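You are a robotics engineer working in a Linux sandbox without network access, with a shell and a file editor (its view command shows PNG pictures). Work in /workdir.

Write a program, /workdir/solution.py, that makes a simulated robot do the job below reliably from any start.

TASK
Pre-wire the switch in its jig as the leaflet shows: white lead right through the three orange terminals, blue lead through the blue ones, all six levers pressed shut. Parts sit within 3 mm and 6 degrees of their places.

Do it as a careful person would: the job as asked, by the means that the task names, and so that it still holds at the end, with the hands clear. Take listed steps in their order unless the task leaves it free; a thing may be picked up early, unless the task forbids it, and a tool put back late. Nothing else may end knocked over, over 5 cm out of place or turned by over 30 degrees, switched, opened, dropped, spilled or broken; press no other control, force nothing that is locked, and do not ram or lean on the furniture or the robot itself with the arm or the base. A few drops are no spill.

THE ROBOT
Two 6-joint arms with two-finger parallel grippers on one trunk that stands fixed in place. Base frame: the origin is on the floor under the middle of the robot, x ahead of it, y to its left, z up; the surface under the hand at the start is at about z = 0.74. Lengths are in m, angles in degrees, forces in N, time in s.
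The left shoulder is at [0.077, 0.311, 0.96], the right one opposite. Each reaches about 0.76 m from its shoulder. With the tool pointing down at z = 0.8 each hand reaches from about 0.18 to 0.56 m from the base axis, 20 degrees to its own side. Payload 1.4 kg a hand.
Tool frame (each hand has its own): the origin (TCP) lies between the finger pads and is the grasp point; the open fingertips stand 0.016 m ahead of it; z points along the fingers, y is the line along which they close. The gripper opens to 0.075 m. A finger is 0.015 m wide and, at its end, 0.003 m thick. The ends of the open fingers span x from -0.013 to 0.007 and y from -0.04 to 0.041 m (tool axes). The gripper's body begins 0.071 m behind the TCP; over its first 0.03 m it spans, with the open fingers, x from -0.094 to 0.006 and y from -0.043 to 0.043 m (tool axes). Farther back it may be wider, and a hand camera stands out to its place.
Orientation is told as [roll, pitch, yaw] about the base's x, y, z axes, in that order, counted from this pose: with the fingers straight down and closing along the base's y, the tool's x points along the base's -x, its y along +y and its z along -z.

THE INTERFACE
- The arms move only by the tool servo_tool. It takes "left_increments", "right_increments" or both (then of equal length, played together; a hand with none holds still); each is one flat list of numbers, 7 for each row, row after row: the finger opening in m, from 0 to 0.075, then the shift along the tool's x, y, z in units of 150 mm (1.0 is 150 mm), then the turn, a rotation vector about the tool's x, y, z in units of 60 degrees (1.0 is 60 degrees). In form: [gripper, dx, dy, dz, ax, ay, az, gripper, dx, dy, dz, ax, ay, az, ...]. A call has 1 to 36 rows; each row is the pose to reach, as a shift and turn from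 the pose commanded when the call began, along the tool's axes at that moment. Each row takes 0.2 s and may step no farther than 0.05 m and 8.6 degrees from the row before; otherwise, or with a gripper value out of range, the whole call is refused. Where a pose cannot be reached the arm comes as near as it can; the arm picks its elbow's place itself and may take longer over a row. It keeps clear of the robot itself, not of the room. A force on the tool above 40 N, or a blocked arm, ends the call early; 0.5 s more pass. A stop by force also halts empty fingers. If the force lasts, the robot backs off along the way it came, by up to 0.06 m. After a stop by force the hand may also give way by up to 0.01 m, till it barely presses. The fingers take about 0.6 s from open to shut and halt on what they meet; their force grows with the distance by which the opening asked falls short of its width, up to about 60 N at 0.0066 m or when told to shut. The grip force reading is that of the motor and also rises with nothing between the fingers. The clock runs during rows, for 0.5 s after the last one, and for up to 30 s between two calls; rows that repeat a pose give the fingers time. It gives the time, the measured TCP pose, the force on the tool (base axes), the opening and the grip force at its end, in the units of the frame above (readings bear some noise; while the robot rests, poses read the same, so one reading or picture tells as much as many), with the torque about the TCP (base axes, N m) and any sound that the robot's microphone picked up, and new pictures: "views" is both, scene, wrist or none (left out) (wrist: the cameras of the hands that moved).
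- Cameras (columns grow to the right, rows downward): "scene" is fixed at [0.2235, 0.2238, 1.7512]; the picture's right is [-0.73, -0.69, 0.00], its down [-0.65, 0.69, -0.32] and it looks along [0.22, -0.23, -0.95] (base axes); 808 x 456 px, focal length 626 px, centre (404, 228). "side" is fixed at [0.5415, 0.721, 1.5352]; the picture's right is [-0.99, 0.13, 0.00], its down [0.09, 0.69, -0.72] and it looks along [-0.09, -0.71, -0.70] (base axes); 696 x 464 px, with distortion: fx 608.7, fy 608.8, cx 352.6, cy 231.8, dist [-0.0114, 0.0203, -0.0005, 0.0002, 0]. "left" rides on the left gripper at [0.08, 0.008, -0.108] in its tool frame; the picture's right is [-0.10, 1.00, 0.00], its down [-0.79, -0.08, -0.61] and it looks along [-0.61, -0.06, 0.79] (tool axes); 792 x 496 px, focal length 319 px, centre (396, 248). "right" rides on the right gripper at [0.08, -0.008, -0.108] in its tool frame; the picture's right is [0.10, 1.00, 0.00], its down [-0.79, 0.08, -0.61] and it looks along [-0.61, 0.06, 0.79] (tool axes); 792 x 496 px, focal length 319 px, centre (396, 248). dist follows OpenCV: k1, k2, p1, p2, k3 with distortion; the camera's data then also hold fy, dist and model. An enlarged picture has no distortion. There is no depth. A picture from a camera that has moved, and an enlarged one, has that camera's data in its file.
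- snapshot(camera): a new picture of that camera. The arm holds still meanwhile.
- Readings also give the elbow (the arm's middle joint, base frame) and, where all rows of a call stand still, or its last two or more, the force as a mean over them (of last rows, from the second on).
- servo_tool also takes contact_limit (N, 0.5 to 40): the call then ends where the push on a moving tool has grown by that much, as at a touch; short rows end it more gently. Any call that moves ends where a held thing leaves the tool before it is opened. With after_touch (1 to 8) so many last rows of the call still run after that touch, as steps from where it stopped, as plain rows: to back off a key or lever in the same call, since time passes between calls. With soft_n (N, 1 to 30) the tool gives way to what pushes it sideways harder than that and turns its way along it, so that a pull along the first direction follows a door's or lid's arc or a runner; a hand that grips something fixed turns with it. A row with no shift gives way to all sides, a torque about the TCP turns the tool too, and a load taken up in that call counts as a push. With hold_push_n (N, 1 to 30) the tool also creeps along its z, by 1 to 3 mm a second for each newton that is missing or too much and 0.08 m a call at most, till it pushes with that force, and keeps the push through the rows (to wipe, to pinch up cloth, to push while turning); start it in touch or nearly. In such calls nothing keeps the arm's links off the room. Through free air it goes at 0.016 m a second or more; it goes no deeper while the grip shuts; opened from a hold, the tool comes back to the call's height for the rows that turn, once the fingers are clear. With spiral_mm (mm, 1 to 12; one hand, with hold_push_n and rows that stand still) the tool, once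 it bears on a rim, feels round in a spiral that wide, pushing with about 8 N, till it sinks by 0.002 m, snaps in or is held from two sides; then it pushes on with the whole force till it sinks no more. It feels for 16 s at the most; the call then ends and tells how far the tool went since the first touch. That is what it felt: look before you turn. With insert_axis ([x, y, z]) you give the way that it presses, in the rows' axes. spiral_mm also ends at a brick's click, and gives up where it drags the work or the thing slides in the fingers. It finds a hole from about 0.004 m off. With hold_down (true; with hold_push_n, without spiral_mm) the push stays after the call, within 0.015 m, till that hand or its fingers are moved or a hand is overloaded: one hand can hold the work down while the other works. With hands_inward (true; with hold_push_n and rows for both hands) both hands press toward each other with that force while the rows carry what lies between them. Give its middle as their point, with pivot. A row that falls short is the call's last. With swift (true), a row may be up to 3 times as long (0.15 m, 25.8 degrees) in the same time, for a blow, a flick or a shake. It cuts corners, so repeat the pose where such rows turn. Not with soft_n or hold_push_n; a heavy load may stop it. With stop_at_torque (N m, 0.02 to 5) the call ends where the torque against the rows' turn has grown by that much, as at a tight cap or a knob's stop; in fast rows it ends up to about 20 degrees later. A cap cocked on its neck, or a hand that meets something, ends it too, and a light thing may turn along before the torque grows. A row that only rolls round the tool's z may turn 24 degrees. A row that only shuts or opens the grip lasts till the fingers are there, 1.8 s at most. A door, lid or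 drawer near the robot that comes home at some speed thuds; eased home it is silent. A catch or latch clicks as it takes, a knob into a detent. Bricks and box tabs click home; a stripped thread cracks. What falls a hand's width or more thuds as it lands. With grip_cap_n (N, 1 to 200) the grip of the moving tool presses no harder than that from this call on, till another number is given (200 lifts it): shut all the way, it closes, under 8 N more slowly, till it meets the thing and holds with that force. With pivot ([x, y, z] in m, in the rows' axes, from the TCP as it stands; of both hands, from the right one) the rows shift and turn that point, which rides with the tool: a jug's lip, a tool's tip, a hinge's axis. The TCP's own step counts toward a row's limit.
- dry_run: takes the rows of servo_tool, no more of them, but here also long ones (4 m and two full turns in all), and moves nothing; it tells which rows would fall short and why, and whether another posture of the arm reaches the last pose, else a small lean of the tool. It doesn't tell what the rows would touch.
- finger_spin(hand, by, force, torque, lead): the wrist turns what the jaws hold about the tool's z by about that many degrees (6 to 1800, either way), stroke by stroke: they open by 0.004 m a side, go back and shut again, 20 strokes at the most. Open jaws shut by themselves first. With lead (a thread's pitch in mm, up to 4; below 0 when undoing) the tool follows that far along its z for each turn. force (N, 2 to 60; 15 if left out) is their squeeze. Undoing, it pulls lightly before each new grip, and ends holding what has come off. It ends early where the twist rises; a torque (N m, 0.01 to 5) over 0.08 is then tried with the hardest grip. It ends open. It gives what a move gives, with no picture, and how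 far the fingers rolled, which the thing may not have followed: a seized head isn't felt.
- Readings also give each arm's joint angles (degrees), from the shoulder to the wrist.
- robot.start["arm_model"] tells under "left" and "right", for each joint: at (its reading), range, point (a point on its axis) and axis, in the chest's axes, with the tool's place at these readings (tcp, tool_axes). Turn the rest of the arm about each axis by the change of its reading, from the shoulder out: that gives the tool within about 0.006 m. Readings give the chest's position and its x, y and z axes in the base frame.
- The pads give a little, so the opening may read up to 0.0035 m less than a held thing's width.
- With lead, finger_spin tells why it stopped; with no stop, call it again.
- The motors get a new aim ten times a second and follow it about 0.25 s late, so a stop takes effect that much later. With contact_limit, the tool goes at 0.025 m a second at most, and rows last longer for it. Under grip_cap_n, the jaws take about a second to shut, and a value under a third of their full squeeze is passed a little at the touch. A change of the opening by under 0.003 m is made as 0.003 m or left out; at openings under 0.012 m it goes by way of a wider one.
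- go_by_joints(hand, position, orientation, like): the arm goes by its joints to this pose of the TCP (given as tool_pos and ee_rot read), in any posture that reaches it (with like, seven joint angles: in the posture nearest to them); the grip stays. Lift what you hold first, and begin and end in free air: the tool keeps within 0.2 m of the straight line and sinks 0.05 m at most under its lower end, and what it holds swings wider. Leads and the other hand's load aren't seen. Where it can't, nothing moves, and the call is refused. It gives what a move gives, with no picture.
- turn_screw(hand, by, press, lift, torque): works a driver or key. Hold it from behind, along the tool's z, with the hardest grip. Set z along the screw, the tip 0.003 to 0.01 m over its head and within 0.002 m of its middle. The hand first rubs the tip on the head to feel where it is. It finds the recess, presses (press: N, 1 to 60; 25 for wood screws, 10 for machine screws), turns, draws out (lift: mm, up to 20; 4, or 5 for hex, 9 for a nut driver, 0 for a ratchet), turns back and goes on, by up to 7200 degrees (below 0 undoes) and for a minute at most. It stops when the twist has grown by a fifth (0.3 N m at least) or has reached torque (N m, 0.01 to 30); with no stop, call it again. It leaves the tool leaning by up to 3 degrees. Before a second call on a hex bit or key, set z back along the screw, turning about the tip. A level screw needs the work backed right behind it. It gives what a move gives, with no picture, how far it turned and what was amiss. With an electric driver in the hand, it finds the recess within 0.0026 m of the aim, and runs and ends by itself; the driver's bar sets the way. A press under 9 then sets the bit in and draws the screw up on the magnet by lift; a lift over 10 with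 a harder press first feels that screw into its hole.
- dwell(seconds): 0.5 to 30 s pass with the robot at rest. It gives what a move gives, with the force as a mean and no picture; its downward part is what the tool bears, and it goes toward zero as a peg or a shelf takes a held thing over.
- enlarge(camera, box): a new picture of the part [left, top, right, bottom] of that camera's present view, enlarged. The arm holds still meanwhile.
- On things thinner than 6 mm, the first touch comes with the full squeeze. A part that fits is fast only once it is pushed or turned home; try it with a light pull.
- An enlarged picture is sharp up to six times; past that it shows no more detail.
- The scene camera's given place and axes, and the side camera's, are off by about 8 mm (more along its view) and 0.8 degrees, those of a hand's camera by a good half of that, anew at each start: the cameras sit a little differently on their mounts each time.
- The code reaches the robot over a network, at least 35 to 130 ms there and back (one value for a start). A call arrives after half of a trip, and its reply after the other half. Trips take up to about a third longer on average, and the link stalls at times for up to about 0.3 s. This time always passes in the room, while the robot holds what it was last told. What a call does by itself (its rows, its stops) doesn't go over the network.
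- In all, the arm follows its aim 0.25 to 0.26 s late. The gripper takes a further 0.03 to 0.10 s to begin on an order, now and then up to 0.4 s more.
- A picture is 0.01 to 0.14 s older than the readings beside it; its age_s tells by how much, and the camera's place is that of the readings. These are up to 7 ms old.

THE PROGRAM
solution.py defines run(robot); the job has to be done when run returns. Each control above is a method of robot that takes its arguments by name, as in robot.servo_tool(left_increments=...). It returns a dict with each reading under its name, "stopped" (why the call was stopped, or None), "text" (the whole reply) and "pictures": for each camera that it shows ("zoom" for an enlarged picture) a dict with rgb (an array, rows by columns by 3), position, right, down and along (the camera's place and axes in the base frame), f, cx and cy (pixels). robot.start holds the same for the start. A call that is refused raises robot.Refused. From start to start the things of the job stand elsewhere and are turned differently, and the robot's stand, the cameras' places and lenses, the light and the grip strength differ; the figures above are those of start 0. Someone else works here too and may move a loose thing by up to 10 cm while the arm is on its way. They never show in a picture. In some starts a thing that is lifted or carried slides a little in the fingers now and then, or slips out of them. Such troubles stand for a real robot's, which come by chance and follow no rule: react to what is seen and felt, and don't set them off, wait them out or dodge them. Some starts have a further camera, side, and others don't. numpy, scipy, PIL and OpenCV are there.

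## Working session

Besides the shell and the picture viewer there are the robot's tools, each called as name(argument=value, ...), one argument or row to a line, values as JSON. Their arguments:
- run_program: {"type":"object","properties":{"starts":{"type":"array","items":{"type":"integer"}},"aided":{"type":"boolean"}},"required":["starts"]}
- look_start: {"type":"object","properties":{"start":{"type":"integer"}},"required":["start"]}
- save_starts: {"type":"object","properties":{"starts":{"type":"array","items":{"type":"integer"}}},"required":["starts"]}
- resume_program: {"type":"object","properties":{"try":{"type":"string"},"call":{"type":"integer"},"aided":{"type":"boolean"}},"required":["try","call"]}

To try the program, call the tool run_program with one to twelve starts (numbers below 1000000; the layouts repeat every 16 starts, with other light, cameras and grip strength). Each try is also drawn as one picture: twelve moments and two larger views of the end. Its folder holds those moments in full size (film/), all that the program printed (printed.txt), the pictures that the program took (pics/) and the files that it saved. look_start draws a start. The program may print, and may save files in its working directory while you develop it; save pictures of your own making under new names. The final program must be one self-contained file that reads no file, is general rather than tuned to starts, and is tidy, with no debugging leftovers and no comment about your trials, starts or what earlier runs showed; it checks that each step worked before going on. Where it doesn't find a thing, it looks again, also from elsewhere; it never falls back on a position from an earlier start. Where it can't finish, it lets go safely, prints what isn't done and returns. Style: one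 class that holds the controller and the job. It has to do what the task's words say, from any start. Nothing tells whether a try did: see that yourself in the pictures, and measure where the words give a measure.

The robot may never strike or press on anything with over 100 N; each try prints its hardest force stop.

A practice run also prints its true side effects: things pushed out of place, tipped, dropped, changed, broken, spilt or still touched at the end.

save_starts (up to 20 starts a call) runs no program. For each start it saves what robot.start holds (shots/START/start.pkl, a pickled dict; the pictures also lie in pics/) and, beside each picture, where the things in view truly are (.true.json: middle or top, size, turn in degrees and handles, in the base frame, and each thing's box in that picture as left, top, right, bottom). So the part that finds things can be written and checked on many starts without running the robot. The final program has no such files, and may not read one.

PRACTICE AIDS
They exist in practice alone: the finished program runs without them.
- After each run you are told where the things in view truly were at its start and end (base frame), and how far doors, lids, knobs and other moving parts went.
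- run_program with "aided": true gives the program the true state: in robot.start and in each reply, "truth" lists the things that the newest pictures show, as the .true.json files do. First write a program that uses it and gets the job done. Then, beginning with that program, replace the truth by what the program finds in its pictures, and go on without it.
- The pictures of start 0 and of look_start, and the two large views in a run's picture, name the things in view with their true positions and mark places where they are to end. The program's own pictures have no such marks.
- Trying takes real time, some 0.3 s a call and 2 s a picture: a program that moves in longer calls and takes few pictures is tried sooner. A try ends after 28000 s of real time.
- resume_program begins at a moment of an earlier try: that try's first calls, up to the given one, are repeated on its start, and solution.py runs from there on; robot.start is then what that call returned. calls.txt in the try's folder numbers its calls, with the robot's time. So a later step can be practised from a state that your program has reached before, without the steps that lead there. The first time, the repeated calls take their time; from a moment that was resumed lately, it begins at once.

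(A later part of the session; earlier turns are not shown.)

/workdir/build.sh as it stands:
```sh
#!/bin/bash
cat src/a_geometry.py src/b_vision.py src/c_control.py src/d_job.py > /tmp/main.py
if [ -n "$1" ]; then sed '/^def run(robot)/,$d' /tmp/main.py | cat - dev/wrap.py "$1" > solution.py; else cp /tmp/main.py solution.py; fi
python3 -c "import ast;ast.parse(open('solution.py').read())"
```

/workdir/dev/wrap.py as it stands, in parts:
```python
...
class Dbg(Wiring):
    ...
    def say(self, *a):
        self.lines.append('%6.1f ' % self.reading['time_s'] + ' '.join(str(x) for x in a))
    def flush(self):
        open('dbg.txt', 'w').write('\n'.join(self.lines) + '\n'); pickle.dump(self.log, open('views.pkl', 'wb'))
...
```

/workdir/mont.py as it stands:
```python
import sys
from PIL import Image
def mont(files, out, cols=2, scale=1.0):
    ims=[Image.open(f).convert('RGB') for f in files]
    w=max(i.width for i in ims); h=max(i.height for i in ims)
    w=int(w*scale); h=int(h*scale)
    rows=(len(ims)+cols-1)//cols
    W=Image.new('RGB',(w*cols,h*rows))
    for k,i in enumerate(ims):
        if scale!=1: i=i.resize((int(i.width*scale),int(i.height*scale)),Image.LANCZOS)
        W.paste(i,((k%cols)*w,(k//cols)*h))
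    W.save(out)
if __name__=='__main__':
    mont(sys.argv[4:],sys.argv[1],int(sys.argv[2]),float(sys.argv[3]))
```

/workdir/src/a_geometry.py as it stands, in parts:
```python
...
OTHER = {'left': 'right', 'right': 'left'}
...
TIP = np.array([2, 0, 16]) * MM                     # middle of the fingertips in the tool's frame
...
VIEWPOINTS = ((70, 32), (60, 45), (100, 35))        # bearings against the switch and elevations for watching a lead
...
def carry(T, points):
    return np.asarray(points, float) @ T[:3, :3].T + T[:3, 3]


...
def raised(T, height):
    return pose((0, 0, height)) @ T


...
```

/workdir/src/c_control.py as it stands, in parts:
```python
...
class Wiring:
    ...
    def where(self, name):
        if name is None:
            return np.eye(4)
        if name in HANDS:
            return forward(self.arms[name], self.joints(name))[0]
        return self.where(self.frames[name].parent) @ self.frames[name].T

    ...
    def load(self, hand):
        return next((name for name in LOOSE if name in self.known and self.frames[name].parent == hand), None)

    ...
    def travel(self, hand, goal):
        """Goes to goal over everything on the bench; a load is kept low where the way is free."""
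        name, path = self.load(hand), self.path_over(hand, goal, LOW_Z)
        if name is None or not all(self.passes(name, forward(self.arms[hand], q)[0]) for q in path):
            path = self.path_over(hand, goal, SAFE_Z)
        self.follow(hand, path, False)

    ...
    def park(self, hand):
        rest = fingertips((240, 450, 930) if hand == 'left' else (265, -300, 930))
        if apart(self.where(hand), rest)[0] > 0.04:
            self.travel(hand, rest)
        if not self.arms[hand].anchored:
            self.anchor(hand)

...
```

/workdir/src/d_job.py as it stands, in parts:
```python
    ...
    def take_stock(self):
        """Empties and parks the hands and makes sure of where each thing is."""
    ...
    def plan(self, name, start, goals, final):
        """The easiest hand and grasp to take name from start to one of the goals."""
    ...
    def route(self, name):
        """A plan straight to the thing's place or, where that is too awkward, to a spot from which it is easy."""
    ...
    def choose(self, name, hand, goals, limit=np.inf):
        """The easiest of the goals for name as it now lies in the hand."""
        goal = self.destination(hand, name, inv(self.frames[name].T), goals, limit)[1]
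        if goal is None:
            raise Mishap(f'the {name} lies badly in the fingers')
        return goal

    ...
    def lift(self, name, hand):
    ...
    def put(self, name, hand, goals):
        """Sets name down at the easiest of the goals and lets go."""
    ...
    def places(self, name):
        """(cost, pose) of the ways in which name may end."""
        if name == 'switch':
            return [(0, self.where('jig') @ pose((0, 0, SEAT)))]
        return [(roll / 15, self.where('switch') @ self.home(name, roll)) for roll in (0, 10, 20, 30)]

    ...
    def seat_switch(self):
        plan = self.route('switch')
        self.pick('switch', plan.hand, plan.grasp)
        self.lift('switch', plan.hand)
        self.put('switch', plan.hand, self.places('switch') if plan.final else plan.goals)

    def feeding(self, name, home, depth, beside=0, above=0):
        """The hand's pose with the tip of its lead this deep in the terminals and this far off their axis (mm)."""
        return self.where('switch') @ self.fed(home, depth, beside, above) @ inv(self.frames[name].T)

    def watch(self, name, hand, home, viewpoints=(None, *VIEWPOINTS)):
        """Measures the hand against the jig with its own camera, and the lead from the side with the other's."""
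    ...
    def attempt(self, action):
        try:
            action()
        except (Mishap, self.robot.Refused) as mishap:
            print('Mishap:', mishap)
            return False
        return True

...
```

```bash
cd /workdir && grep -nE -B16 -A22 "did not come" runs/056_start333/dbg.txt | cut -c1-230
```

```text
208- 362.2 IDENT blue True [ 0.52 -0.18] [(0.61, 1.0), (0.65, 1.0), (0.38, 0.5), (0.41, 0.99), (0.2, 0.0), (0.19, 0.0), (0.33, 0.5), (0.12, 0.0)] -83
209- 368.1 v87 right camera jig OK share 0.78 n 211 inn [-1.48  1.   -0.33  0.1   0.07  0.04] sig [3.3  3.8  3.82 0.54 0.38 0.46] chi 0.7
210- 368.1 v87 right camera rack OK share 0.90 n 158 inn [-0.87 -0.89  0.16 -0.07  0.25 -0.08] sig [0.64 1.3  1.37 0.22 0.25 0.2 ] chi 1.8
211- 368.1 v87 right camera blue OK share 0.92 n 226 inn [-0.95 -1.09  3.43 -0.01 -5.76 -1.93] sig [ 3.54  9.59 19.16  0.22  6.9   2.35] chi 0.9
212- 378.5 v88 left camera jig OK share 0.85 n 176 inn [ 1.69  0.69  1.1   0.14 -0.32  0.08] sig [3.96 3.4  4.04 0.42 0.51 0.45] chi 0.7
213- 378.5 v88 left camera rack OK share 0.89 n 296 inn [-0.14 -0.28 -0.19  0.15  0.15  0.  ] sig [1.07 1.76 1.33 0.23 0.25 0.2 ] chi 0.9
214- 378.5 v88 left camera blue OK share 0.90 n 219 inn [ 0.13  0.45 -0.34 -0.01  0.14  0.05] sig [4.53 8.38 6.   0.21 0.43 0.41] chi 0.5
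215- 385.2 TELL blue [ 513.87 -182.34  764.84] yaw -85.3 truth ([0.501, -0.184, 0.764], -85.0, 150) in switch: est [133.1  -24.34   6.4 ] true [133. -23.   6.]
216- 385.2 STEP thread ('blue',)
217- 385.2 ROUTE blue right final 0.7 took 0.1
218- 391.2 v90 right camera jig OK share 0.97 n 184 inn [ 1.03 -0.76  0.7  -0.04 -0.11  0.14] sig [2.95 2.92 3.2  0.49 0.38 0.4 ] chi 0.8
219- 391.2 v90 right camera rack OK share 0.99 n 269 inn [ 0.56  0.17  1.27  0.04 -0.14  0.08] sig [0.97 0.57 1.9  0.2  0.29 0.22] chi 0.8
220- 391.2 v90 right camera blue OK share 0.96 n 236 inn [ 0.07  0.29 -0.31  0.   -0.04  0.45] sig [5.98 4.02 8.16 0.21 0.4  4.02] chi 0.2
221- 393.8 v91 right camera jig OK share 0.92 n 124 inn [ 0.39  0.33  0.37  0.04  0.01 -0.02] sig [1.62 0.89 1.53 0.23 0.27 0.19] chi 0.4
222- 393.8 v91 right camera rack OK share 0.86 n 203 inn [ 0.29 -0.13  0.28  0.   -0.05  0.01] sig [0.56 0.42 1.31 0.19 0.25 0.17] chi 0.7
223- 393.8 v91 right camera blue OK share 0.99 n 243 inn [ 1.1   0.1   1.53  0.   -0.07 -0.05] sig [4.44 0.41 6.26 0.21 0.38 0.21] chi 0.4
224: 398.9 MISHAP the blue did not come between the fingers
225- 398.9 STEP take_stock 
226- 405.5 v92 scene camera switch OK share 0.70 n 310 inn [-0.01 -0.3   0.61 -0.02  0.03 -0.04] sig [0.28 2.49 6.61 0.2  0.18 0.18] chi 0.5
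227- 405.5 LEVERS ok scene camera [0, 0, 0, 60, 60, 60] [0.0, 0.0, 0.0, 60.0, 60.0, 60.0]
228- 405.5 v93 scene camera white OK share 0.76 n 76 inn [-0.03 -0.09  0.7   0.    0.03  0.06] sig [0.61 1.38 6.82 0.26 0.46 0.28] chi 0.4
229- 405.5 FIND blue [ 0.51 -0.18  0.76]
230- 405.5 v95 scene camera blue FAIL share 0.00 n 0 inn [-0.  0.  0.  0.  0.  0.] sig [3.04 2.47 6.49 0.19 1.51 1.51] chi 0.0
231- 405.5 v95 scene camera blue FAIL share 0.03 n 5 inn [ 0.08  0.11  0.04 -0.    0.07 -0.18] sig [3.05 2.47 6.49 0.19 1.51 1.51] chi 0.3
232- 405.5 v96 scene camera blue OK share 0.63 n 157 inn [-2.21 -5.91 17.6  -0.    0.27  0.6 ] sig [31.55 33.56 47.49  0.19 10.   10.01] chi 0.4
233- 405.5 IDENT blue True [ 0.51 -0.18] [(0.6, 0.99), (0.63, 0.99), (0.38, 0.5), (0.41, 0.99), (0.23, 0.0), (0.19, 0.0), (0.33, 0.5), (0.14, 0.0)] -83
234- 411.5 v97 right camera jig OK share 0.86 n 209 inn [-1.35  0.9  -0.51  0.06  0.05  0.03] sig [3.02 3.55 3.57 0.5  0.36 0.43] chi 0.7
235- 411.5 v97 right camera rack OK share 0.89 n 158 inn [-0.79 -0.81  0.15 -0.07  0.23 -0.08] sig [0.61 1.28 1.3  0.22 0.24 0.19] chi 1.7
236- 411.5 v97 right camera blue OK share 0.93 n 228 inn [-1.09 -1.18  3.71 -0.01 -6.   -2.01] sig [ 3.63  9.62 19.1   0.22  6.85  2.33] chi 1.0
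237- 422.0 v98 left camera jig OK share 0.88 n 202 inn [ 0.05  0.46  0.02 -0.03 -0.15  0.07] sig [4.03 3.34 4.01 0.45 0.53 0.48] chi 0.4
238- 422.0 v98 left camera rack OK share 0.90 n 300 inn [-0.15 -0.45  0.05  0.1   0.12 -0.03] sig [1.06 1.73 1.29 0.2  0.22 0.2 ] chi 0.7
239- 422.0 v98 left camera blue OK share 0.90 n 219 inn [ 0.01  0.23 -0.15 -0.01  0.14  0.05] sig [4.47 8.39 5.96 0.21 0.42 0.42] chi 0.5
240- 428.8 TELL blue [ 513.82 -181.78  764.81] yaw -85.3 truth ([0.501, -0.184, 0.764], -85.0, 150) in switch: est [133.09 -24.21   6.34] true [133. -23.   6.]
241- 428.8 STEP thread ('blue',)
242- 428.8 ROUTE blue right final 1.2 took 0.1
243- 434.8 v100 right camera jig OK share 0.96 n 167 inn [ 0.67 -0.93  0.6  -0.07 -0.08  0.15] sig [3.   2.98 3.22 0.49 0.38 0.4 ] chi 0.7
244- 434.8 v100 right camera rack OK share 1.00 n 269 inn [ 0.72  0.27  1.13  0.03 -0.12  0.1 ] sig [1.02 0.57 1.87 0.2  0.29 0.21] chi 0.9
245- 434.8 v100 right camera blue OK share 0.96 n 235 inn [ 0.98  0.27  0.98  0.   -0.05  0.48] sig [6.3  4.03 7.96 0.21 0.39 4.02] chi 0.2
246- 437.3 v101 right camera jig OK share 0.95 n 126 inn [ 1.18  0.15  0.25 -0.04  0.01 -0.07] sig [1.67 0.9  1.51 0.23 0.27 0.19] chi 0.9
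```

```bash
cd /workdir && cat > dev/picks.py <<'EOF'
class X(Dbg):
    def pick(self, name, hand, grasp):
        self.cur = name, grasp; super().pick(name, hand, grasp); self.cur = None
    def grip(self, hand):
        if not getattr(self, 'cur', None): return super().grip(hand)
        name, grasp = self.cur
        def err(): return (carry(inv(self.where(name) @ grasp) @ self.where(hand), TIP) - TIP) * 1000
        e0 = err(); w = super().grip(hand); e1 = err()
        self.say('GRIP', name, hand, 'before', e0, 'after', e1, 'w', w)
        return w
    def trial(self):
        self.take_stock(); self.seat_switch()
        for k in range(6):
            self.take_stock(); name = ('white', 'blue')[k % 2]
            was = self.where(name); plan = self.route(name); hand = plan.hand
            def go():
                self.pick(name, hand, plan.grasp); self.lift(name, hand)
                home = inv(self.where('switch')) @ self.choose(name, hand, self.places(name))
                self.travel(hand, self.feeding(name, home, -30, above=22))
                self.watch(name, hand, home, VIEWPOINTS); self.watch(name, hand, home)
                T = self.frames[name].T; t = -(T[0, 3] - .002) / T[0, 0]; z = (T[:3, 3] + t * T[:3, 0])[2]
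                self.say('DEPTH', name, round(16 - z * 1000, 1), 'hold', round(t * 1000, 1))
                self.park(OTHER[hand])
                self.put(name, hand, [(0, raised(was, 0.002))])
            self.attempt(go)
def run(robot):
    w = X(robot)
    try: w.trial()
    finally: w.flush()
EOF
./build.sh dev/picks.py && python3 -c "import solution"
```

```text
(no output)
```

run_program(
  starts=[333,344,408],
  aided=true,
)

```text
start 333: the program ran to its end; ended at 347 s after 201 calls; force stops 0; side effects: none; picture: runs/057_start333/film.png
truly, at the start (base frame, m): lever-terminal switch middle [0.453, 0.077, 0.754], turned -141.0 degrees; white bridge lead middle [0.502, -0.24, 0.765], turned -90.0 degrees; blue bridge lead middle [0.458, -0.24, 0.765], turned -90.0 degrees; grey bell push module middle [0.47, 0.34, 0.757], turned -90.0 degrees; white socket module middle [0.47, 0.285, 0.757], turned -90.0 degrees; cream switch module middle [0.47, 0.23, 0.757], turned -90.0 degrees; red pigtail middle [0.561, 0.334, 0.788], turned -90.0 degrees; brown pigtail middle [0.562, 0.302, 0.788], turned -90.0 degrees; white pigtail middle [0.562, 0.268, 0.788], turned -90.0 degrees; blue pigtail middle [0.597, 0.333, 0.788], turned -90.0 degrees; green pigtail middle [0.597, 0.3, 0.788], turned -90.0 degrees; white face plate middle [0.49, 0.655, 0.757], turned -90.0 degrees; black pigtail middle [0.598, 0.268, 0.788], turned -90.0 degrees; yellow pigtail middle [0.598, 0.236, 0.788], turned -90.0 degrees; third blue terminal lever middle [0.462, 0.097, 0.776], turned to 60.0 degrees (shut 0.0, open 60.0); second blue terminal lever middle [0.447, 0.084, 0.776], turned to 60.0 degrees (shut 0.0, open 60.0)
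truly, at the end (base frame, m): lever-terminal switch middle [0.525, -0.049, 0.772], turned -90.0 degrees; white bridge lead middle [0.502, -0.24, 0.765], turned -90.0 degrees; blue bridge lead middle [0.458, -0.239, 0.765], turned -90.0 degrees; first blue terminal lever middle [0.516, -0.069, 0.794], turned to 60.0 degrees (shut 0.0, open 60.0); first orange terminal lever middle [0.535, -0.069, 0.794], turned to 60.0 degrees (shut 0.0, open 60.0); second blue terminal lever middle [0.516, -0.049, 0.794], turned to 60.0 degrees (shut 0.0, open 60.0); second orange terminal lever middle [0.535, -0.049, 0.794], turned to 60.0 degrees (shut 0.0, open 60.0); third blue terminal lever middle [0.516, -0.03, 0.794], turned to 60.0 degrees (shut 0.0, open 60.0); third orange terminal lever middle [0.535, -0.03, 0.794], turned to 60.0 degrees (shut 0.0, open 60.0); grey bell push module middle [0.47, 0.34, 0.757], turned -90.0 degrees; white socket module middle [0.47, 0.285, 0.757], turned -90.0 degrees; cream switch module middle [0.47, 0.23, 0.757], turned -90.0 degrees; white face plate middle [0.49, 0.655, 0.757], turned -90.0 degrees; red pigtail middle [0.561, 0.334, 0.788], turned -90.0 degrees; brown pigtail middle [0.562, 0.302, 0.788], turned -90.0 degrees; triple switch leaflet middle [0.77, -0.001, 0.873], turned -81.0 degrees
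truly, parts that move: third blue terminal lever turns from 0 (shut) to 60 (open) degrees: 60 at the start, 60 to 60 on the way, 60 at the end; second blue terminal lever turns from 0 (shut) to 60 (open) degrees: 60 at the start, 60 to 60 on the way, 60 at the end; first orange terminal lever turns from 0 (shut) to 60 (open) degrees: 60 at the start, 60 to 60 on the way, 60 at the end; first blue terminal lever turns from 0 (shut) to 60 (open) degrees: 60 at the start, 60 to 60 on the way, 60 at the end; second orange terminal lever turns from 0 (shut) to 60 (open) degrees: 60 at the start, 60 to 60 on the way, 60 at the end; third orange terminal lever turns from 0 (shut) to 60 (open) degrees: 60 at the start, 60 to 60 on the way, 60 at the end
Mishap: stopped in row 3 (right hand): the held thing left the tool; the commanded pose is now the measured one
Mishap: stopped in row 3 (right hand): the held thing left the tool; the commanded pose is now the measured one

start 344: the program ran to its end; ended at 340 s after 194 calls; force stops 0; side effects: none; picture: runs/057_start344/film.png
truly, at the start (base frame, m): lever-terminal switch middle [0.496, 0.293, 0.754], turned 73.0 degrees; white bridge lead middle [0.502, -0.09, 0.765], turned -90.0 degrees; blue bridge lead middle [0.458, -0.09, 0.765], turned -90.0 degrees; grey bell push module middle [0.47, 0.49, 0.757], turned -90.0 degrees; white socket module middle [0.47, 0.435, 0.757], turned -90.0 degrees; cream switch module middle [0.47, 0.38, 0.757], turned -90.0 degrees; first orange terminal lever middle [0.493, 0.315, 0.776], turned to 60.0 degrees (shut 0.0, open 60.0); second orange terminal lever middle [0.487, 0.296, 0.776], turned to 60.0 degrees (shut 0.0, open 60.0); red pigtail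 middle [0.561, 0.484, 0.788], turned -90.0 degrees; brown pigtail middle [0.561, 0.453, 0.788], turned -90.0 degrees; third orange terminal lever middle [0.481, 0.277, 0.776], turned to 60.0 degrees (shut 0.0, open 60.0); first blue terminal lever middle [0.511, 0.309, 0.776], turned to 60.0 degrees (shut 0.0, open 60.0); white pigtail middle [0.562, 0.418, 0.788], turned -90.0 degrees; second blue terminal lever middle [0.505, 0.291, 0.776], turned to 60.0 degrees (shut 0.0, open 60.0); third blue terminal lever middle [0.499, 0.272, 0.776], turned to 60.0 degrees (shut 0.0, open 60.0); blue pigtail middle [0.597, 0.484, 0.788], turned -90.0 degrees
truly, at the end (base frame, m): lever-terminal switch middle [0.525, 0.1, 0.772], turned -90.0 degrees; white bridge lead middle [0.502, -0.095, 0.765], turned -90.0 degrees; blue bridge lead middle [0.458, -0.091, 0.765], turned -90.0 degrees; first blue terminal lever middle [0.516, 0.08, 0.794], turned to 60.0 degrees (shut 0.0, open 60.0); first orange terminal lever middle [0.535, 0.08, 0.794], turned to 60.0 degrees (shut 0.0, open 60.0); second blue terminal lever middle [0.516, 0.1, 0.794], turned to 60.0 degrees (shut 0.0, open 60.0); second orange terminal lever middle [0.535, 0.1, 0.794], turned to 60.0 degrees (shut 0.0, open 60.0); third blue terminal lever middle [0.516, 0.119, 0.794], turned to 60.0 degrees (shut 0.0, open 60.0); third orange terminal lever middle [0.535, 0.119, 0.794], turned to 60.0 degrees (shut 0.0, open 60.0); white socket module middle [0.47, 0.435, 0.757], turned -90.0 degrees; grey bell push module middle [0.47, 0.49, 0.757], turned -90.0 degrees; cream switch module middle [0.47, 0.38, 0.757], turned -90.0 degrees; brown pigtail middle [0.561, 0.453, 0.788], turned -90.0 degrees;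 red pigtail middle [0.561, 0.484, 0.788], turned -90.0 degrees; white pigtail middle [0.562, 0.418, 0.788], turned -90.0 degrees; black pigtail middle [0.598, 0.418, 0.788], turned -90.0 degrees
truly, parts that move: first orange terminal lever turns from 0 (shut) to 60 (open) degrees: 60 at the start, 60 to 60 on the way, 60 at the end; second orange terminal lever turns from 0 (shut) to 60 (open) degrees: 60 at the start, 60 to 60 on the way, 60 at the end; third orange terminal lever turns from 0 (shut) to 60 (open) degrees: 60 at the start, 60 to 60 on the way, 60 at the end; first blue terminal lever turns from 0 (shut) to 60 (open) degrees: 60 at the start, 60 to 60 on the way, 60 at the end; second blue terminal lever turns from 0 (shut) to 60 (open) degrees: 60 at the start, 60 to 60 on the way, 60 at the end; third blue terminal lever turns from 0 (shut) to 60 (open) degrees: 60 at the start, 60 to 60 on the way, 60 at the end
Mishap: the blue did not come between the fingers
Mishap: the white did not come between the fingers

start 408: the program crashed; ended at 61 s after 35 calls; force stops 0; side effects: none; picture: runs/057_start408/film.png
truly, at the start (base frame, m): lever-terminal switch middle [0.496, 0.293, 0.754], turned 73.0 degrees; white bridge lead middle [0.502, -0.09, 0.765], turned -90.0 degrees; blue bridge lead middle [0.458, -0.09, 0.765], turned -90.0 degrees; grey bell push module middle [0.47, 0.49, 0.757], turned -90.0 degrees; white socket module middle [0.47, 0.435, 0.757], turned -90.0 degrees; cream switch module middle [0.47, 0.38, 0.757], turned -90.0 degrees; first orange terminal lever middle [0.493, 0.315, 0.776], turned to 60.0 degrees (shut 0.0, open 60.0); second orange terminal lever middle [0.487, 0.296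, 0.776], turned to 60.0 degrees (shut 0.0, open 60.0); red pigtail middle [0.561, 0.484, 0.788], turned -90.0 degrees; brown pigtail middle [0.561, 0.453, 0.788], turned -90.0 degrees; third orange terminal lever middle [0.481, 0.277, 0.776], turned to 60.0 degrees (shut 0.0, open 60.0); white pigtail middle [0.562, 0.418, 0.788], turned -90.0 degrees; first blue terminal lever middle [0.511, 0.309, 0.776], turned to 60.0 degrees (shut 0.0, open 60.0); second blue terminal lever middle [0.505, 0.291, 0.776], turned to 60.0 degrees (shut 0.0, open 60.0); third blue terminal lever middle [0.499, 0.272, 0.776], turned to 60.0 degrees (shut 0.0, open 60.0); blue pigtail middle [0.597, 0.484, 0.788], turned -90.0 degrees
truly, at the end (base frame, m): lever-terminal switch middle [0.478, 0.272, 0.754], turned 96.0 degrees; white bridge lead middle [0.502, -0.09, 0.765], turned -90.0 degrees; blue bridge lead middle [0.458, -0.09, 0.765], turned -90.0 degrees; third orange terminal lever middle [0.471, 0.252, 0.776], turned to 60.0 degrees (shut 0.0, open 60.0); second orange terminal lever middle [0.468, 0.271, 0.776], turned to 60.0 degrees (shut 0.0, open 60.0); third blue terminal lever middle [0.489, 0.254, 0.776], turned to 60.0 degrees (shut 0.0, open 60.0); second blue terminal lever middle [0.487, 0.273, 0.776], turned to 60.0 degrees (shut 0.0, open 60.0); first orange terminal lever middle [0.466, 0.29, 0.776], turned to 60.0 degrees (shut 0.0, open 60.0); first blue terminal lever middle [0.485, 0.292, 0.776], turned to 60.0 degrees (shut 0.0, open 60.0); cream switch module middle [0.47, 0.38, 0.757], turned -90.0 degrees; yellow pigtail middle [0.598, 0.386, 0.788], turned -90.0 degrees; white pigtail middle [0.562, 0.418, 0.788], turned -90.0 degrees; white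 socket module middle [0.47, 0.435, 0.757], turned -90.0 degrees; black pigtail middle [0.598, 0.418, 0.788], turned -90.0 degrees; brown pigtail middle [0.561, 0.453, 0.788], turned -90.0 degrees; green pigtail middle [0.597, 0.45, 0.788], turned -90.0 degrees
truly, parts that move: first orange terminal lever turns from 0 (shut) to 60 (open) degrees: 60 at the start, 60 to 60 on the way, 60 at the end; second orange terminal lever turns from 0 (shut) to 60 (open) degrees: 60 at the start, 60 to 60 on the way, 60 at the end; third orange terminal lever turns from 0 (shut) to 60 (open) degrees: 60 at the start, 60 to 60 on the way, 60 at the end; first blue terminal lever turns from 0 (shut) to 60 (open) degrees: 60 at the start, 60 to 60 on the way, 60 at the end; second blue terminal lever turns from 0 (shut) to 60 (open) degrees: 60 at the start, 60 to 60 on the way, 60 at the end; third blue terminal lever turns from 0 (shut) to 60 (open) degrees: 60 at the start, 60 to 60 on the way, 60 at the end
Traceback (most recent call last):
  File "solution.py", line 1563, in run
    try: w.trial()
         ~~~~~~~^^
  File "solution.py", line 1547, in trial
    self.take_stock(); self.seat_switch()
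                       ~~~~~~~~~~~~~~~~^^
  File "solution.py", line 1236, in seat_switch
    self.put('switch', plan.hand, self.places('switch') if plan.final else plan.goals)
    ~~~~~~~~^^^^^^^^^^^^^^^^^^^^^^^^^^^^^^^^^^^^^^^^^^^^^^^^^^^^^^^^^^^^^^^^^^^^^^^^^^
  File "solution.py", line 1154, in put
    self.travel(hand, over(0.04))
    ~~~~~~~~~~~^^^^^^^^^^^^^^^^^^
  File "solution.py", line 831, in travel
    self.follow(hand, path, False)
    ~~~~~~~~~~~^^^^^^^^^^^^^^^^^^^
  File "solution.py", line 1503, in follow
    r = super().follow(hand, path, *a, **options); self.report('follow', hand, path, **options); return r
  File "solution.py", line 758, in follow
    self.command(hand, [*ahead, ahead[-1], ahead[-1], aims[-1]])
    ~~~~~~~~~~~~^^^^^^^^^^^^^^^^^^^^^^^^^^^^^^^^^^^^^^^^^^^^^^^^
  File "solution.py", line 741, in command
    raise Mishap(reply['stopped'] or f'the {hand} hand fell short')
<run_path>.Mishap: stopped in row 11 (left hand): the held thing left the tool; the commanded pose is now the measured one
```

```bash
cd /workdir && for s in 333 344; do echo == $s; grep -E "GRIP|DEPTH|MISHAP|ROUTE" runs/057_start$s/dbg.txt | cut -c1-200; done
```

```text
== 333
  35.7 ROUTE switch right final 1.5 took 0.2
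  53.2 GRIP switch right before [-2.52 -0.28 -0.3 ] after [-3.11  0.03 -0.13] w 0.0411
  82.6 ROUTE white right final 0.7 took 0.1
  98.9 GRIP white right before [-0.88 -1.47  0.22] after [-1.26 -0.31  0.04] w 0.002
 108.6 DEPTH white 4.4 hold 31.5
 128.0 ROUTE blue right final 0.7 took 0.0
 143.2 GRIP blue right before [-0.72 -0.84 -0.01] after [-0.61  0.09 -0.01] w 0.002
 152.6 DEPTH blue 3.3 hold 31.8
 171.9 ROUTE white right final 0.7 took 0.0
 187.3 GRIP white right before [-1.35  0.3  -0.59] after [-0.94  0.11 -0.89] w 0.002
 196.5 DEPTH white 2.0 hold 32.7
 216.0 ROUTE blue right final 0.7 took 0.0
 231.0 GRIP blue right before [ 0.65 -1.51 -0.7 ] after [ 0.37 -0.02 -0.68] w 0.0017
 232.3 MISHAP stopped in row 3 (right hand): the held thing left the tool; the commanded pose is now the measured one
 262.2 ROUTE white right final 0.7 took 0.0
 276.6 GRIP white right before [-0.95 -0.1  -0.13] after [-0.85  0.23 -0.22] w 0.0017
 277.9 MISHAP stopped in row 3 (right hand): the held thing left the tool; the commanded pose is now the measured one
 308.9 ROUTE blue right final 0.7 took 0.0
 323.4 GRIP blue right before [-0.41  0.88 -1.12] after [-0.1  -0.05 -1.62] w 0.002
 332.7 DEPTH blue 1.8 hold 32.8
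== 344
  32.8 ROUTE switch left final 0.9 took 0.2
  50.4 GRIP switch left before [-0.12 -0.58  1.49] after [ 0.06 -0.32  1.28] w 0.0416
  83.6 ROUTE white right final 2.5 took 0.1
  99.9 GRIP white right before [0.17 1.14 0.55] after [ 0.1  -0.14  0.14] w 0.002
 109.2 DEPTH white 5.1 hold 33.5
 128.2 ROUTE blue right final 2.0 took 0.1
 142.8 GRIP blue right before [-1.21 -1.11 -0.34] after [-1.21 -0.35 -0.64] w 0.002
 152.2 DEPTH blue 6.8 hold 32.7
 171.6 ROUTE white right final 2.4 took 0.1
 187.2 GRIP white right before [-0.28 -0.94  1.24] after [ 0.02 -0.81  1.03] w 0.002
 196.3 DEPTH white 5.1 hold 33.4
 215.5 ROUTE blue right final 2.0 took 0.1
 230.2 GRIP blue right before [-0.93  0.71 -0.79] after [-1.49 -3.2  -9.64] w -0.002
 230.2 MISHAP the blue did not come between the fingers
 258.8 ROUTE white right final 2.4 took 0.1
 273.3 GRIP white right before [-1.07 -2.67 -6.83] after [-1.17 -2.57 -6.93] w -0.002
 273.3 MISHAP the white did not come between the fingers
 302.8 ROUTE blue right final 4.0 took 0.1
 317.4 GRIP blue right before [-0.98 -0.2  -1.3 ] after [-1.38 -0.11 -1.7 ] w 0.002
 326.1 DEPTH blue 2.6 hold 31.3
```

```bash
cd /workdir && python3 - <<'EOF'
import pickle, numpy as np
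from numpy.linalg import inv
np.set_printoptions(precision=1, suppress=True, linewidth=200)
for d in ('runs/057_start344', 'runs/057_start333'):
    L = pickle.load(open(d + '/views.pkl', 'rb'))
    for e in L:
        s = e['after']
        if e['name'] in ('white', 'blue') and e['camera'].startswith('right') and s['parent'][e['name']] not in ('left', 'right'):
            T = inv(s['T']['rack']) @ s['T'][e['name']]; H = inv(s['T']['rack']) @ s['T']['right']
            print(d[-3:], e['n'], e['name'], T[:3, 3] * 1000, T[:3, 0], 'hand z', H[:3, 2].round(2) * 100, 'x', H[:3, 0].round(2) * 100, 'tip', (H @ [.002, 0, .016, 1])[:3] * 1000)
EOF
```

```text
344 24 white [-0.1 21.7 25. ] [ 1.  0. -0.] hand z [  -1.    1. -100.] x [100.  -2.  -1.] tip [ 31.9  23.3 118.1]
344 25 white [-0.  21.6 24.8] [ 1. -0. -0.] hand z [  -0.    0. -100.] x [100.   0.  -0.] tip [32.8 22.  61.7]
344 30 white [ 2.8 21.6 26.7] [ 1. -0. -0.] hand z [  -1.    0. -100.] x [100.  -2.  -1.] tip [34.1 24.  89.6]
344 35 blue [ -0.2 -22.1  24.8] [ 1. -0.  0.] hand z [   1.   -2. -100.] x [100.  -2.   1.] tip [ 34.7 -28.1 105.4]
344 36 blue [ -0.1 -22.1  24.7] [ 1. -0.  0.] hand z [   0.   -1. -100.] x [100.  -0.   0.] tip [ 32.6 -22.4  60.3]
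344 41 blue [ -0.3 -22.2  26.7] [ 1. -0.  0.] hand z [  -1.    1. -100.] x [100.  -0.  -1.] tip [ 30.9 -20.2  92.7]
344 46 white [ 2.4 21.7 26.1] [ 1. -0. -0.] hand z [  -1.    1. -100.] x [100.  -0.  -1.] tip [ 35.7  21.2 114.8]
344 47 white [ 2.5 21.8 26. ] [ 1. -0. -0.] hand z [  -1.    0. -100.] x [100.  -0.  -1.] tip [35.7 20.8 63.8]
344 52 white [ 6.8 22.  28. ] [ 1. -0. -0.] hand z [  -1.    1. -100.] x [100.  -1.  -1.] tip [37.4 25.  94.3]
344 57 blue [ -0.7 -22.   25.9] [1. 0. 0.] hand z [  -0.   -0. -100.] x [100.  -1.  -0.] tip [ 32.3 -24.2 109. ]
344 58 blue [ -0.6 -21.9  25.9] [1. 0. 0.] hand z [  -0.   -0. -100.] x [100.  -0.  -0.] tip [ 31.7 -22.6  59. ]
344 64 blue [ -1.1 -21.9  24.4] [ 1. -0.  0.] hand z [ -0.  45. -89.] x [  1. -89. -45.] tip [ -4.4 -78.1 103.2]
344 67 white [ 6.6 21.8 27.7] [ 1. -0. -0.] hand z [  -1.    1. -100.] x [100.  -2.  -1.] tip [ 39.3  20.6 122.7]
344 68 white [ 6.6 21.8 27.7] [ 1.  0. -0.] hand z [  -1.    1. -100.] x [100.   0.  -1.] tip [38.8 22.4 72.1]
344 73 white [ 5.2 21.9 24.7] [ 1. -0.  0.] hand z [ -0.  43. -90.] x [  1. -90. -43.] tip [  2.8 -36.5  93. ]
344 77 blue [ -1.4 -22.   24.4] [1. 0. 0.] hand z [   1.   -0. -100.] x [100.  -1.   1.] tip [ 28.6 -23.7 109. ]
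344 78 blue [ -1.2 -22.   24.4] [ 1. -0.  0.] hand z [   2.   -0. -100.] x [100.   0.   2.] tip [ 30.5 -22.6  57.6]
344 83 blue [  1.4 -22.1  26.4] [1. 0. 0.] hand z [   3.    1. -100.] x [100.  -0.   3.] tip [ 31.5 -22.2  93.5]
333 25 white [-0.3 21.7 24.9] [ 1. -0. -0.] hand z [  -1.    1. -100.] x [100.  -2.  -1.] tip [ 33.6  23.7 109.5]
333 26 white [-0.3 21.7 24.8] [ 1. -0. -0.] hand z [  -0.    0. -100.] x [100.   0.  -0.] tip [31.3 21.5 61.1]
333 31 white [-0.3 21.8 26.8] [ 1. -0.  0.] hand z [  -1.    1. -100.] x [100.  -0.  -1.] tip [29.6 24.9 94.4]
333 36 blue [ -0.2 -22.1  24.6] [ 1. -0. -0.] hand z [  -1.    1. -100.] x [100.  -1.  -1.] tip [ 33.9 -21.8 109.8]
333 37 blue [ -0.1 -22.1  24.6] [ 1. -0. -0.] hand z [  -1.   -0. -100.] x [100.  -0.  -1.] tip [ 32.1 -23.1  58.8]
333 42 blue [  0.7 -22.3  26.6] [ 1.  0. -0.] hand z [  -1.    1. -100.] x [100.  -1.  -1.] tip [ 31.9 -23.5  90.9]
333 47 white [-0.7 21.8 25.5] [ 1. -0.  0.] hand z [  -0.    0. -100.] x [100.  -1.  -0.] tip [ 33.   20.7 110. ]
333 48 white [-0.6 21.7 25.5] [ 1. -0.  0.] hand z [  -0.    0. -100.] x [100.   0.  -0.] tip [30.9 22.2 62.8]
333 53 white [ 0.4 21.9 27.5] [ 1. -0.  0.] hand z [   1.    0. -100.] x [100.  -1.   1.] tip [31.7 20.3 94. ]
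333 58 blue [  0.3 -22.   25.8] [ 1. -0. -0.] hand z [   0.   -0. -100.] x [100.  -1.   0.] tip [ 34.8 -23.1 110.3]
333 59 blue [  0.3 -22.   25.8] [ 1. -0. -0.] hand z [  -0.   -0. -100.] x [100.  -0.  -0.] tip [ 33.7 -21.8  60.2]
333 65 blue [  0.1 -22.3  24.5] [ 1. -0.  0.] hand z [ -0.  44. -90.] x [  2. -90. -44.] tip [ -3.1 -85.1 100.2]
333 68 white [ 0.3 21.9 27.1] [ 1. -0.  0.] hand z [   0.   -0. -100.] x [100.  -1.   0.] tip [ 31.1  19.6 111.6]
333 69 white [ 0.3 21.8 27.1] [ 1. -0.  0.] hand z [   1.   -0. -100.] x [100.   0.   1.] tip [31.9 19.8 63.4]
333 74 white [ 0.  22.1 24.9] [ 1. -0.  0.] hand z [ -0.  44. -90.] x [  0. -90. -44.] tip [ -2.1 -38.5 101.3]
333 78 blue [  0.4 -22.1  24.6] [1. 0. 0.] hand z [  -0.    0. -100.] x [100.  -1.  -0.] tip [ 32.2 -21.5 109.7]
333 79 blue [  0.4 -22.   24.6] [1. 0. 0.] hand z [   0.    0. -100.] x [100.  -0.   0.] tip [ 32.5 -21.3  60.2]
333 84 blue [  0.3 -22.2  26.6] [ 1. -0.  0.] hand z [   1.    0. -100.] x [100.  -1.   1.] tip [ 31.8 -20.2  94.1]
```

```bash
cd /workdir && grep -nE "^ 2(2[0-9]|3[0-3]|6[5-9]|7[0-4])\." runs/057_start344/dbg.txt | cut -c1-260; grep -h "REPLY" runs/0*/dbg.txt | sed 's/^ *[0-9.]* //' | sed -E 's/[0-9]+(\.[0-9]+)?/N/g' | sort | uniq -c | sort -rn | head -20 | cut -c1-300
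```

```text
118: 221.9 v57 right camera jig OK share 0.92 n 98 inn [-0.74 -1.07 -0.82 -0.09 -0.02  0.1 ] sig [3.65 3.39 3.91 0.5  0.45 0.44] chi 0.4
119: 221.9 v57 right camera rack OK share 0.99 n 399 inn [-0.07 -0.36 -0.08 -0.06  0.03 -0.08] sig [1.45 0.79 1.97 0.26 0.32 0.29] chi 0.5
120: 221.9 v57 right camera blue OK share 0.97 n 207 inn [-1.09  0.38 -2.81  0.   -0.12  0.15] sig [6.14 4.02 8.47 0.22 0.61 4.01] chi 0.4
121: 224.2 v58 right camera jig OK share 0.80 n 36 inn [-0.02  0.25  0.44  0.06  0.02  0.01] sig [2.07 1.1  1.65 0.25 0.27 0.22] chi 0.4
122: 224.2 v58 right camera rack OK share 0.93 n 275 inn [-0.48  0.05 -0.55  0.02 -0.04  0.07] sig [0.95 0.47 1.34 0.2  0.23 0.18] chi 0.7
123: 224.2 v58 right camera blue OK share 0.91 n 225 inn [ 0.38  0.09  0.53  0.   -0.16 -0.01] sig [4.63 0.39 6.47 0.21 0.57 0.21] chi 0.4
124: 230.2 REPLY ['stopped in row 2 (right hand): the held thing left the tool; the commanded pose is now the measured one']
125: 230.2 GRIP blue right before [-0.93  0.71 -0.79] after [-1.49 -3.2  -9.64] w -0.002
126: 230.2 MISHAP the blue did not come between the fingers
147: 267.3 v68 right camera jig FAIL share 0.35 n 6 inn [-0.04  0.01  0.02  0.    0.    0.  ] sig [2.11 1.07 1.74 0.24 0.27 0.22] chi 0.0
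148: 267.3 v68 right camera rack OK share 0.94 n 307 inn [ 0.5   0.2   0.52 -0.01  0.06 -0.08] sig [1.15 0.86 1.59 0.23 0.24 0.2 ] chi 0.7
149: 267.3 v68 right camera white OK share 0.85 n 208 inn [-0.22  0.16 -0.21  0.01 -0.12  0.04] sig [4.64 0.39 6.93 0.2  0.57 0.22] chi 0.6
150: 273.3 GRIP white right before [-1.07 -2.67 -6.83] after [-1.17 -2.57 -6.93] w -0.002
151: 273.3 MISHAP the white did not come between the fingers
    429 REPLY ['heard: click']
     23 REPLY ['right hand out of reach, approached as far as the arm can: row N (row N: joint N at its end (N is at the shoulder); short by N m and N degrees)']
     10 REPLY ['stopped in row N (right hand): the held thing left the tool; the commanded pose is now the measured one']
      8 REPLY ['stopped in row N (left hand): the held thing left the tool; the commanded pose is now the measured one']
      8 REPLY None {'the right forearm leant on something, up to N N': ''}
      6 REPLY ['left hand out of reach, approached as far as the arm can: row N (row N: the arm would meet the other arm; short by N m and N degrees)']
      6 REPLY None {"right joints allow a turn about the tool's z of": [N, -N]}
      6 REPLY None {"left joints allow a turn about the tool's z of": [N, -N]}
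      5 REPLY ['right hand out of reach, approached as far as the arm can: row N (row N: joint N, N at its end (N is at the shoulder); short by N m and N degrees)']
      4 REPLY None {'stops so far': N}
      2 REPLY ['right hand out of reach, approached as far as the arm can: row N (row N: the arm would meet the other arm; short by N m and N degrees)']
      1 REPLY stopped in row N (right hand): the held thing left the tool; the commanded pose is now the measured one {'stopped in row N (right hand)': 'the held thing left the tool; the commanded pose is now the measured one'}
      1 REPLY stopped in row N (right hand): the arm was blocked; the commanded pose is now the measured one {'the right forearm leant on something, up to N N': '', 'stops so far': N, 'stopped in row N (right hand)': 'the arm was blocked; the commanded pose is now the measured one'}
      1 REPLY stopped in row N (right hand): the arm was blocked (forearm on something outside); the commanded pose is now the measured one {'the right forearm leant on something, up to N N': '', 'stops so far': N, 'stopped in row N (right hand)': 'the arm was blocked (forearm on something outside);
      1 REPLY ['stopped in row N (right hand): the force on the tool passed its limit at N N (the readings are from after the stop); the commanded pose is now the measured one']
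      1 REPLY ['right hand out of reach, approached as far as the arm can: row N (row N: joint N at its end (N is at the shoulder); short by N m and N degrees)', 'stopped in row N (right hand): the force on the tool passed its limit at N N (the readings are from after the stop); the commanded pose i
      1 REPLY ['heard: click', 'stopped in row N (right hand): the force on the tool passed its limit at N N (the readings are from after the stop); the commanded pose is now the measured one']
      1 REPLY ["left hand out of reach, approached as far as the arm can: row N (row N: the arm would meet the robot's body; short by N m and N degrees)"]
```

```bash
cd /workdir && sed -n 169,173p runs/056_start344/dbg.txt | cut -c1-200;  sed -n 208,212p runs/056_start344/dbg.txt | cut -c1-200
```

```text
 264.3 v72 right camera jig OK share 0.86 n 318 inn [-1.1  -1.21  0.23 -0.08 -0.06  0.15] sig [1.34 0.89 1.46 0.22 0.25 0.2 ] chi 1.8
 264.3 v73 left camera jig OK share 0.80 n 415 inn [-0.12 -0.09  0.25 -0.01 -0.04  0.01] sig [0.98 2.29 1.5  0.16 0.16 0.16] chi 0.4
 264.3 v73 left camera switch OK share 0.77 n 167 inn [-0.29 -0.13  1.67 -0.07 -0.17 -0.06] sig [1.23 2.26 1.25 0.38 0.36 0.41] chi 3.5
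 264.3 v73 left camera white OK share 0.67 n 39 inn [-0.22 -0.29  0.47  0.    0.05  0.  ] sig [ 5.31  9.51 13.07  0.23  1.6   1.36] chi 0.1
 264.3 TIP [51.83  0.94 -0.01] in switch: est [33.55 11.39 23.8 ] true [34. 11. 24.]
 288.6 v86 right camera jig OK share 0.86 n 312 inn [-1.45 -0.54  0.04  0.    0.03  0.08] sig [1.23 0.77 1.35 0.2  0.23 0.18] chi 1.7
 288.6 v87 left camera jig OK share 0.84 n 424 inn [-0.04  0.08 -0.02 -0.02 -0.01  0.  ] sig [0.66 2.2  1.25 0.13 0.13 0.13] chi 0.4
 288.6 v87 left camera switch OK share 0.81 n 129 inn [-0.18  0.52  0.35  1.68  0.06 -0.14] sig [1.3  2.73 1.75 0.41 0.37 0.48] chi 4.3
 288.6 v87 left camera white FAIL share 0.00 n 0 inn [ 0. -0. -0.  0.  0.  0.] sig [ 5.33  8.51 13.77  0.22  2.38  1.85] chi 0.0
 288.6 TIP [51.87  1.66  0.32] in switch: est [33.48 12.35 25.03] true [34. 10. 26.]
```

```bash
cd /workdir && python3 mont.py /tmp/m1.png 2 0.8 runs/056_start344/v072.jpg runs/056_start344/v073.jpg runs/056_start344/v086.jpg runs/056_start344/v087.jpg
```

```text
(no output)
```

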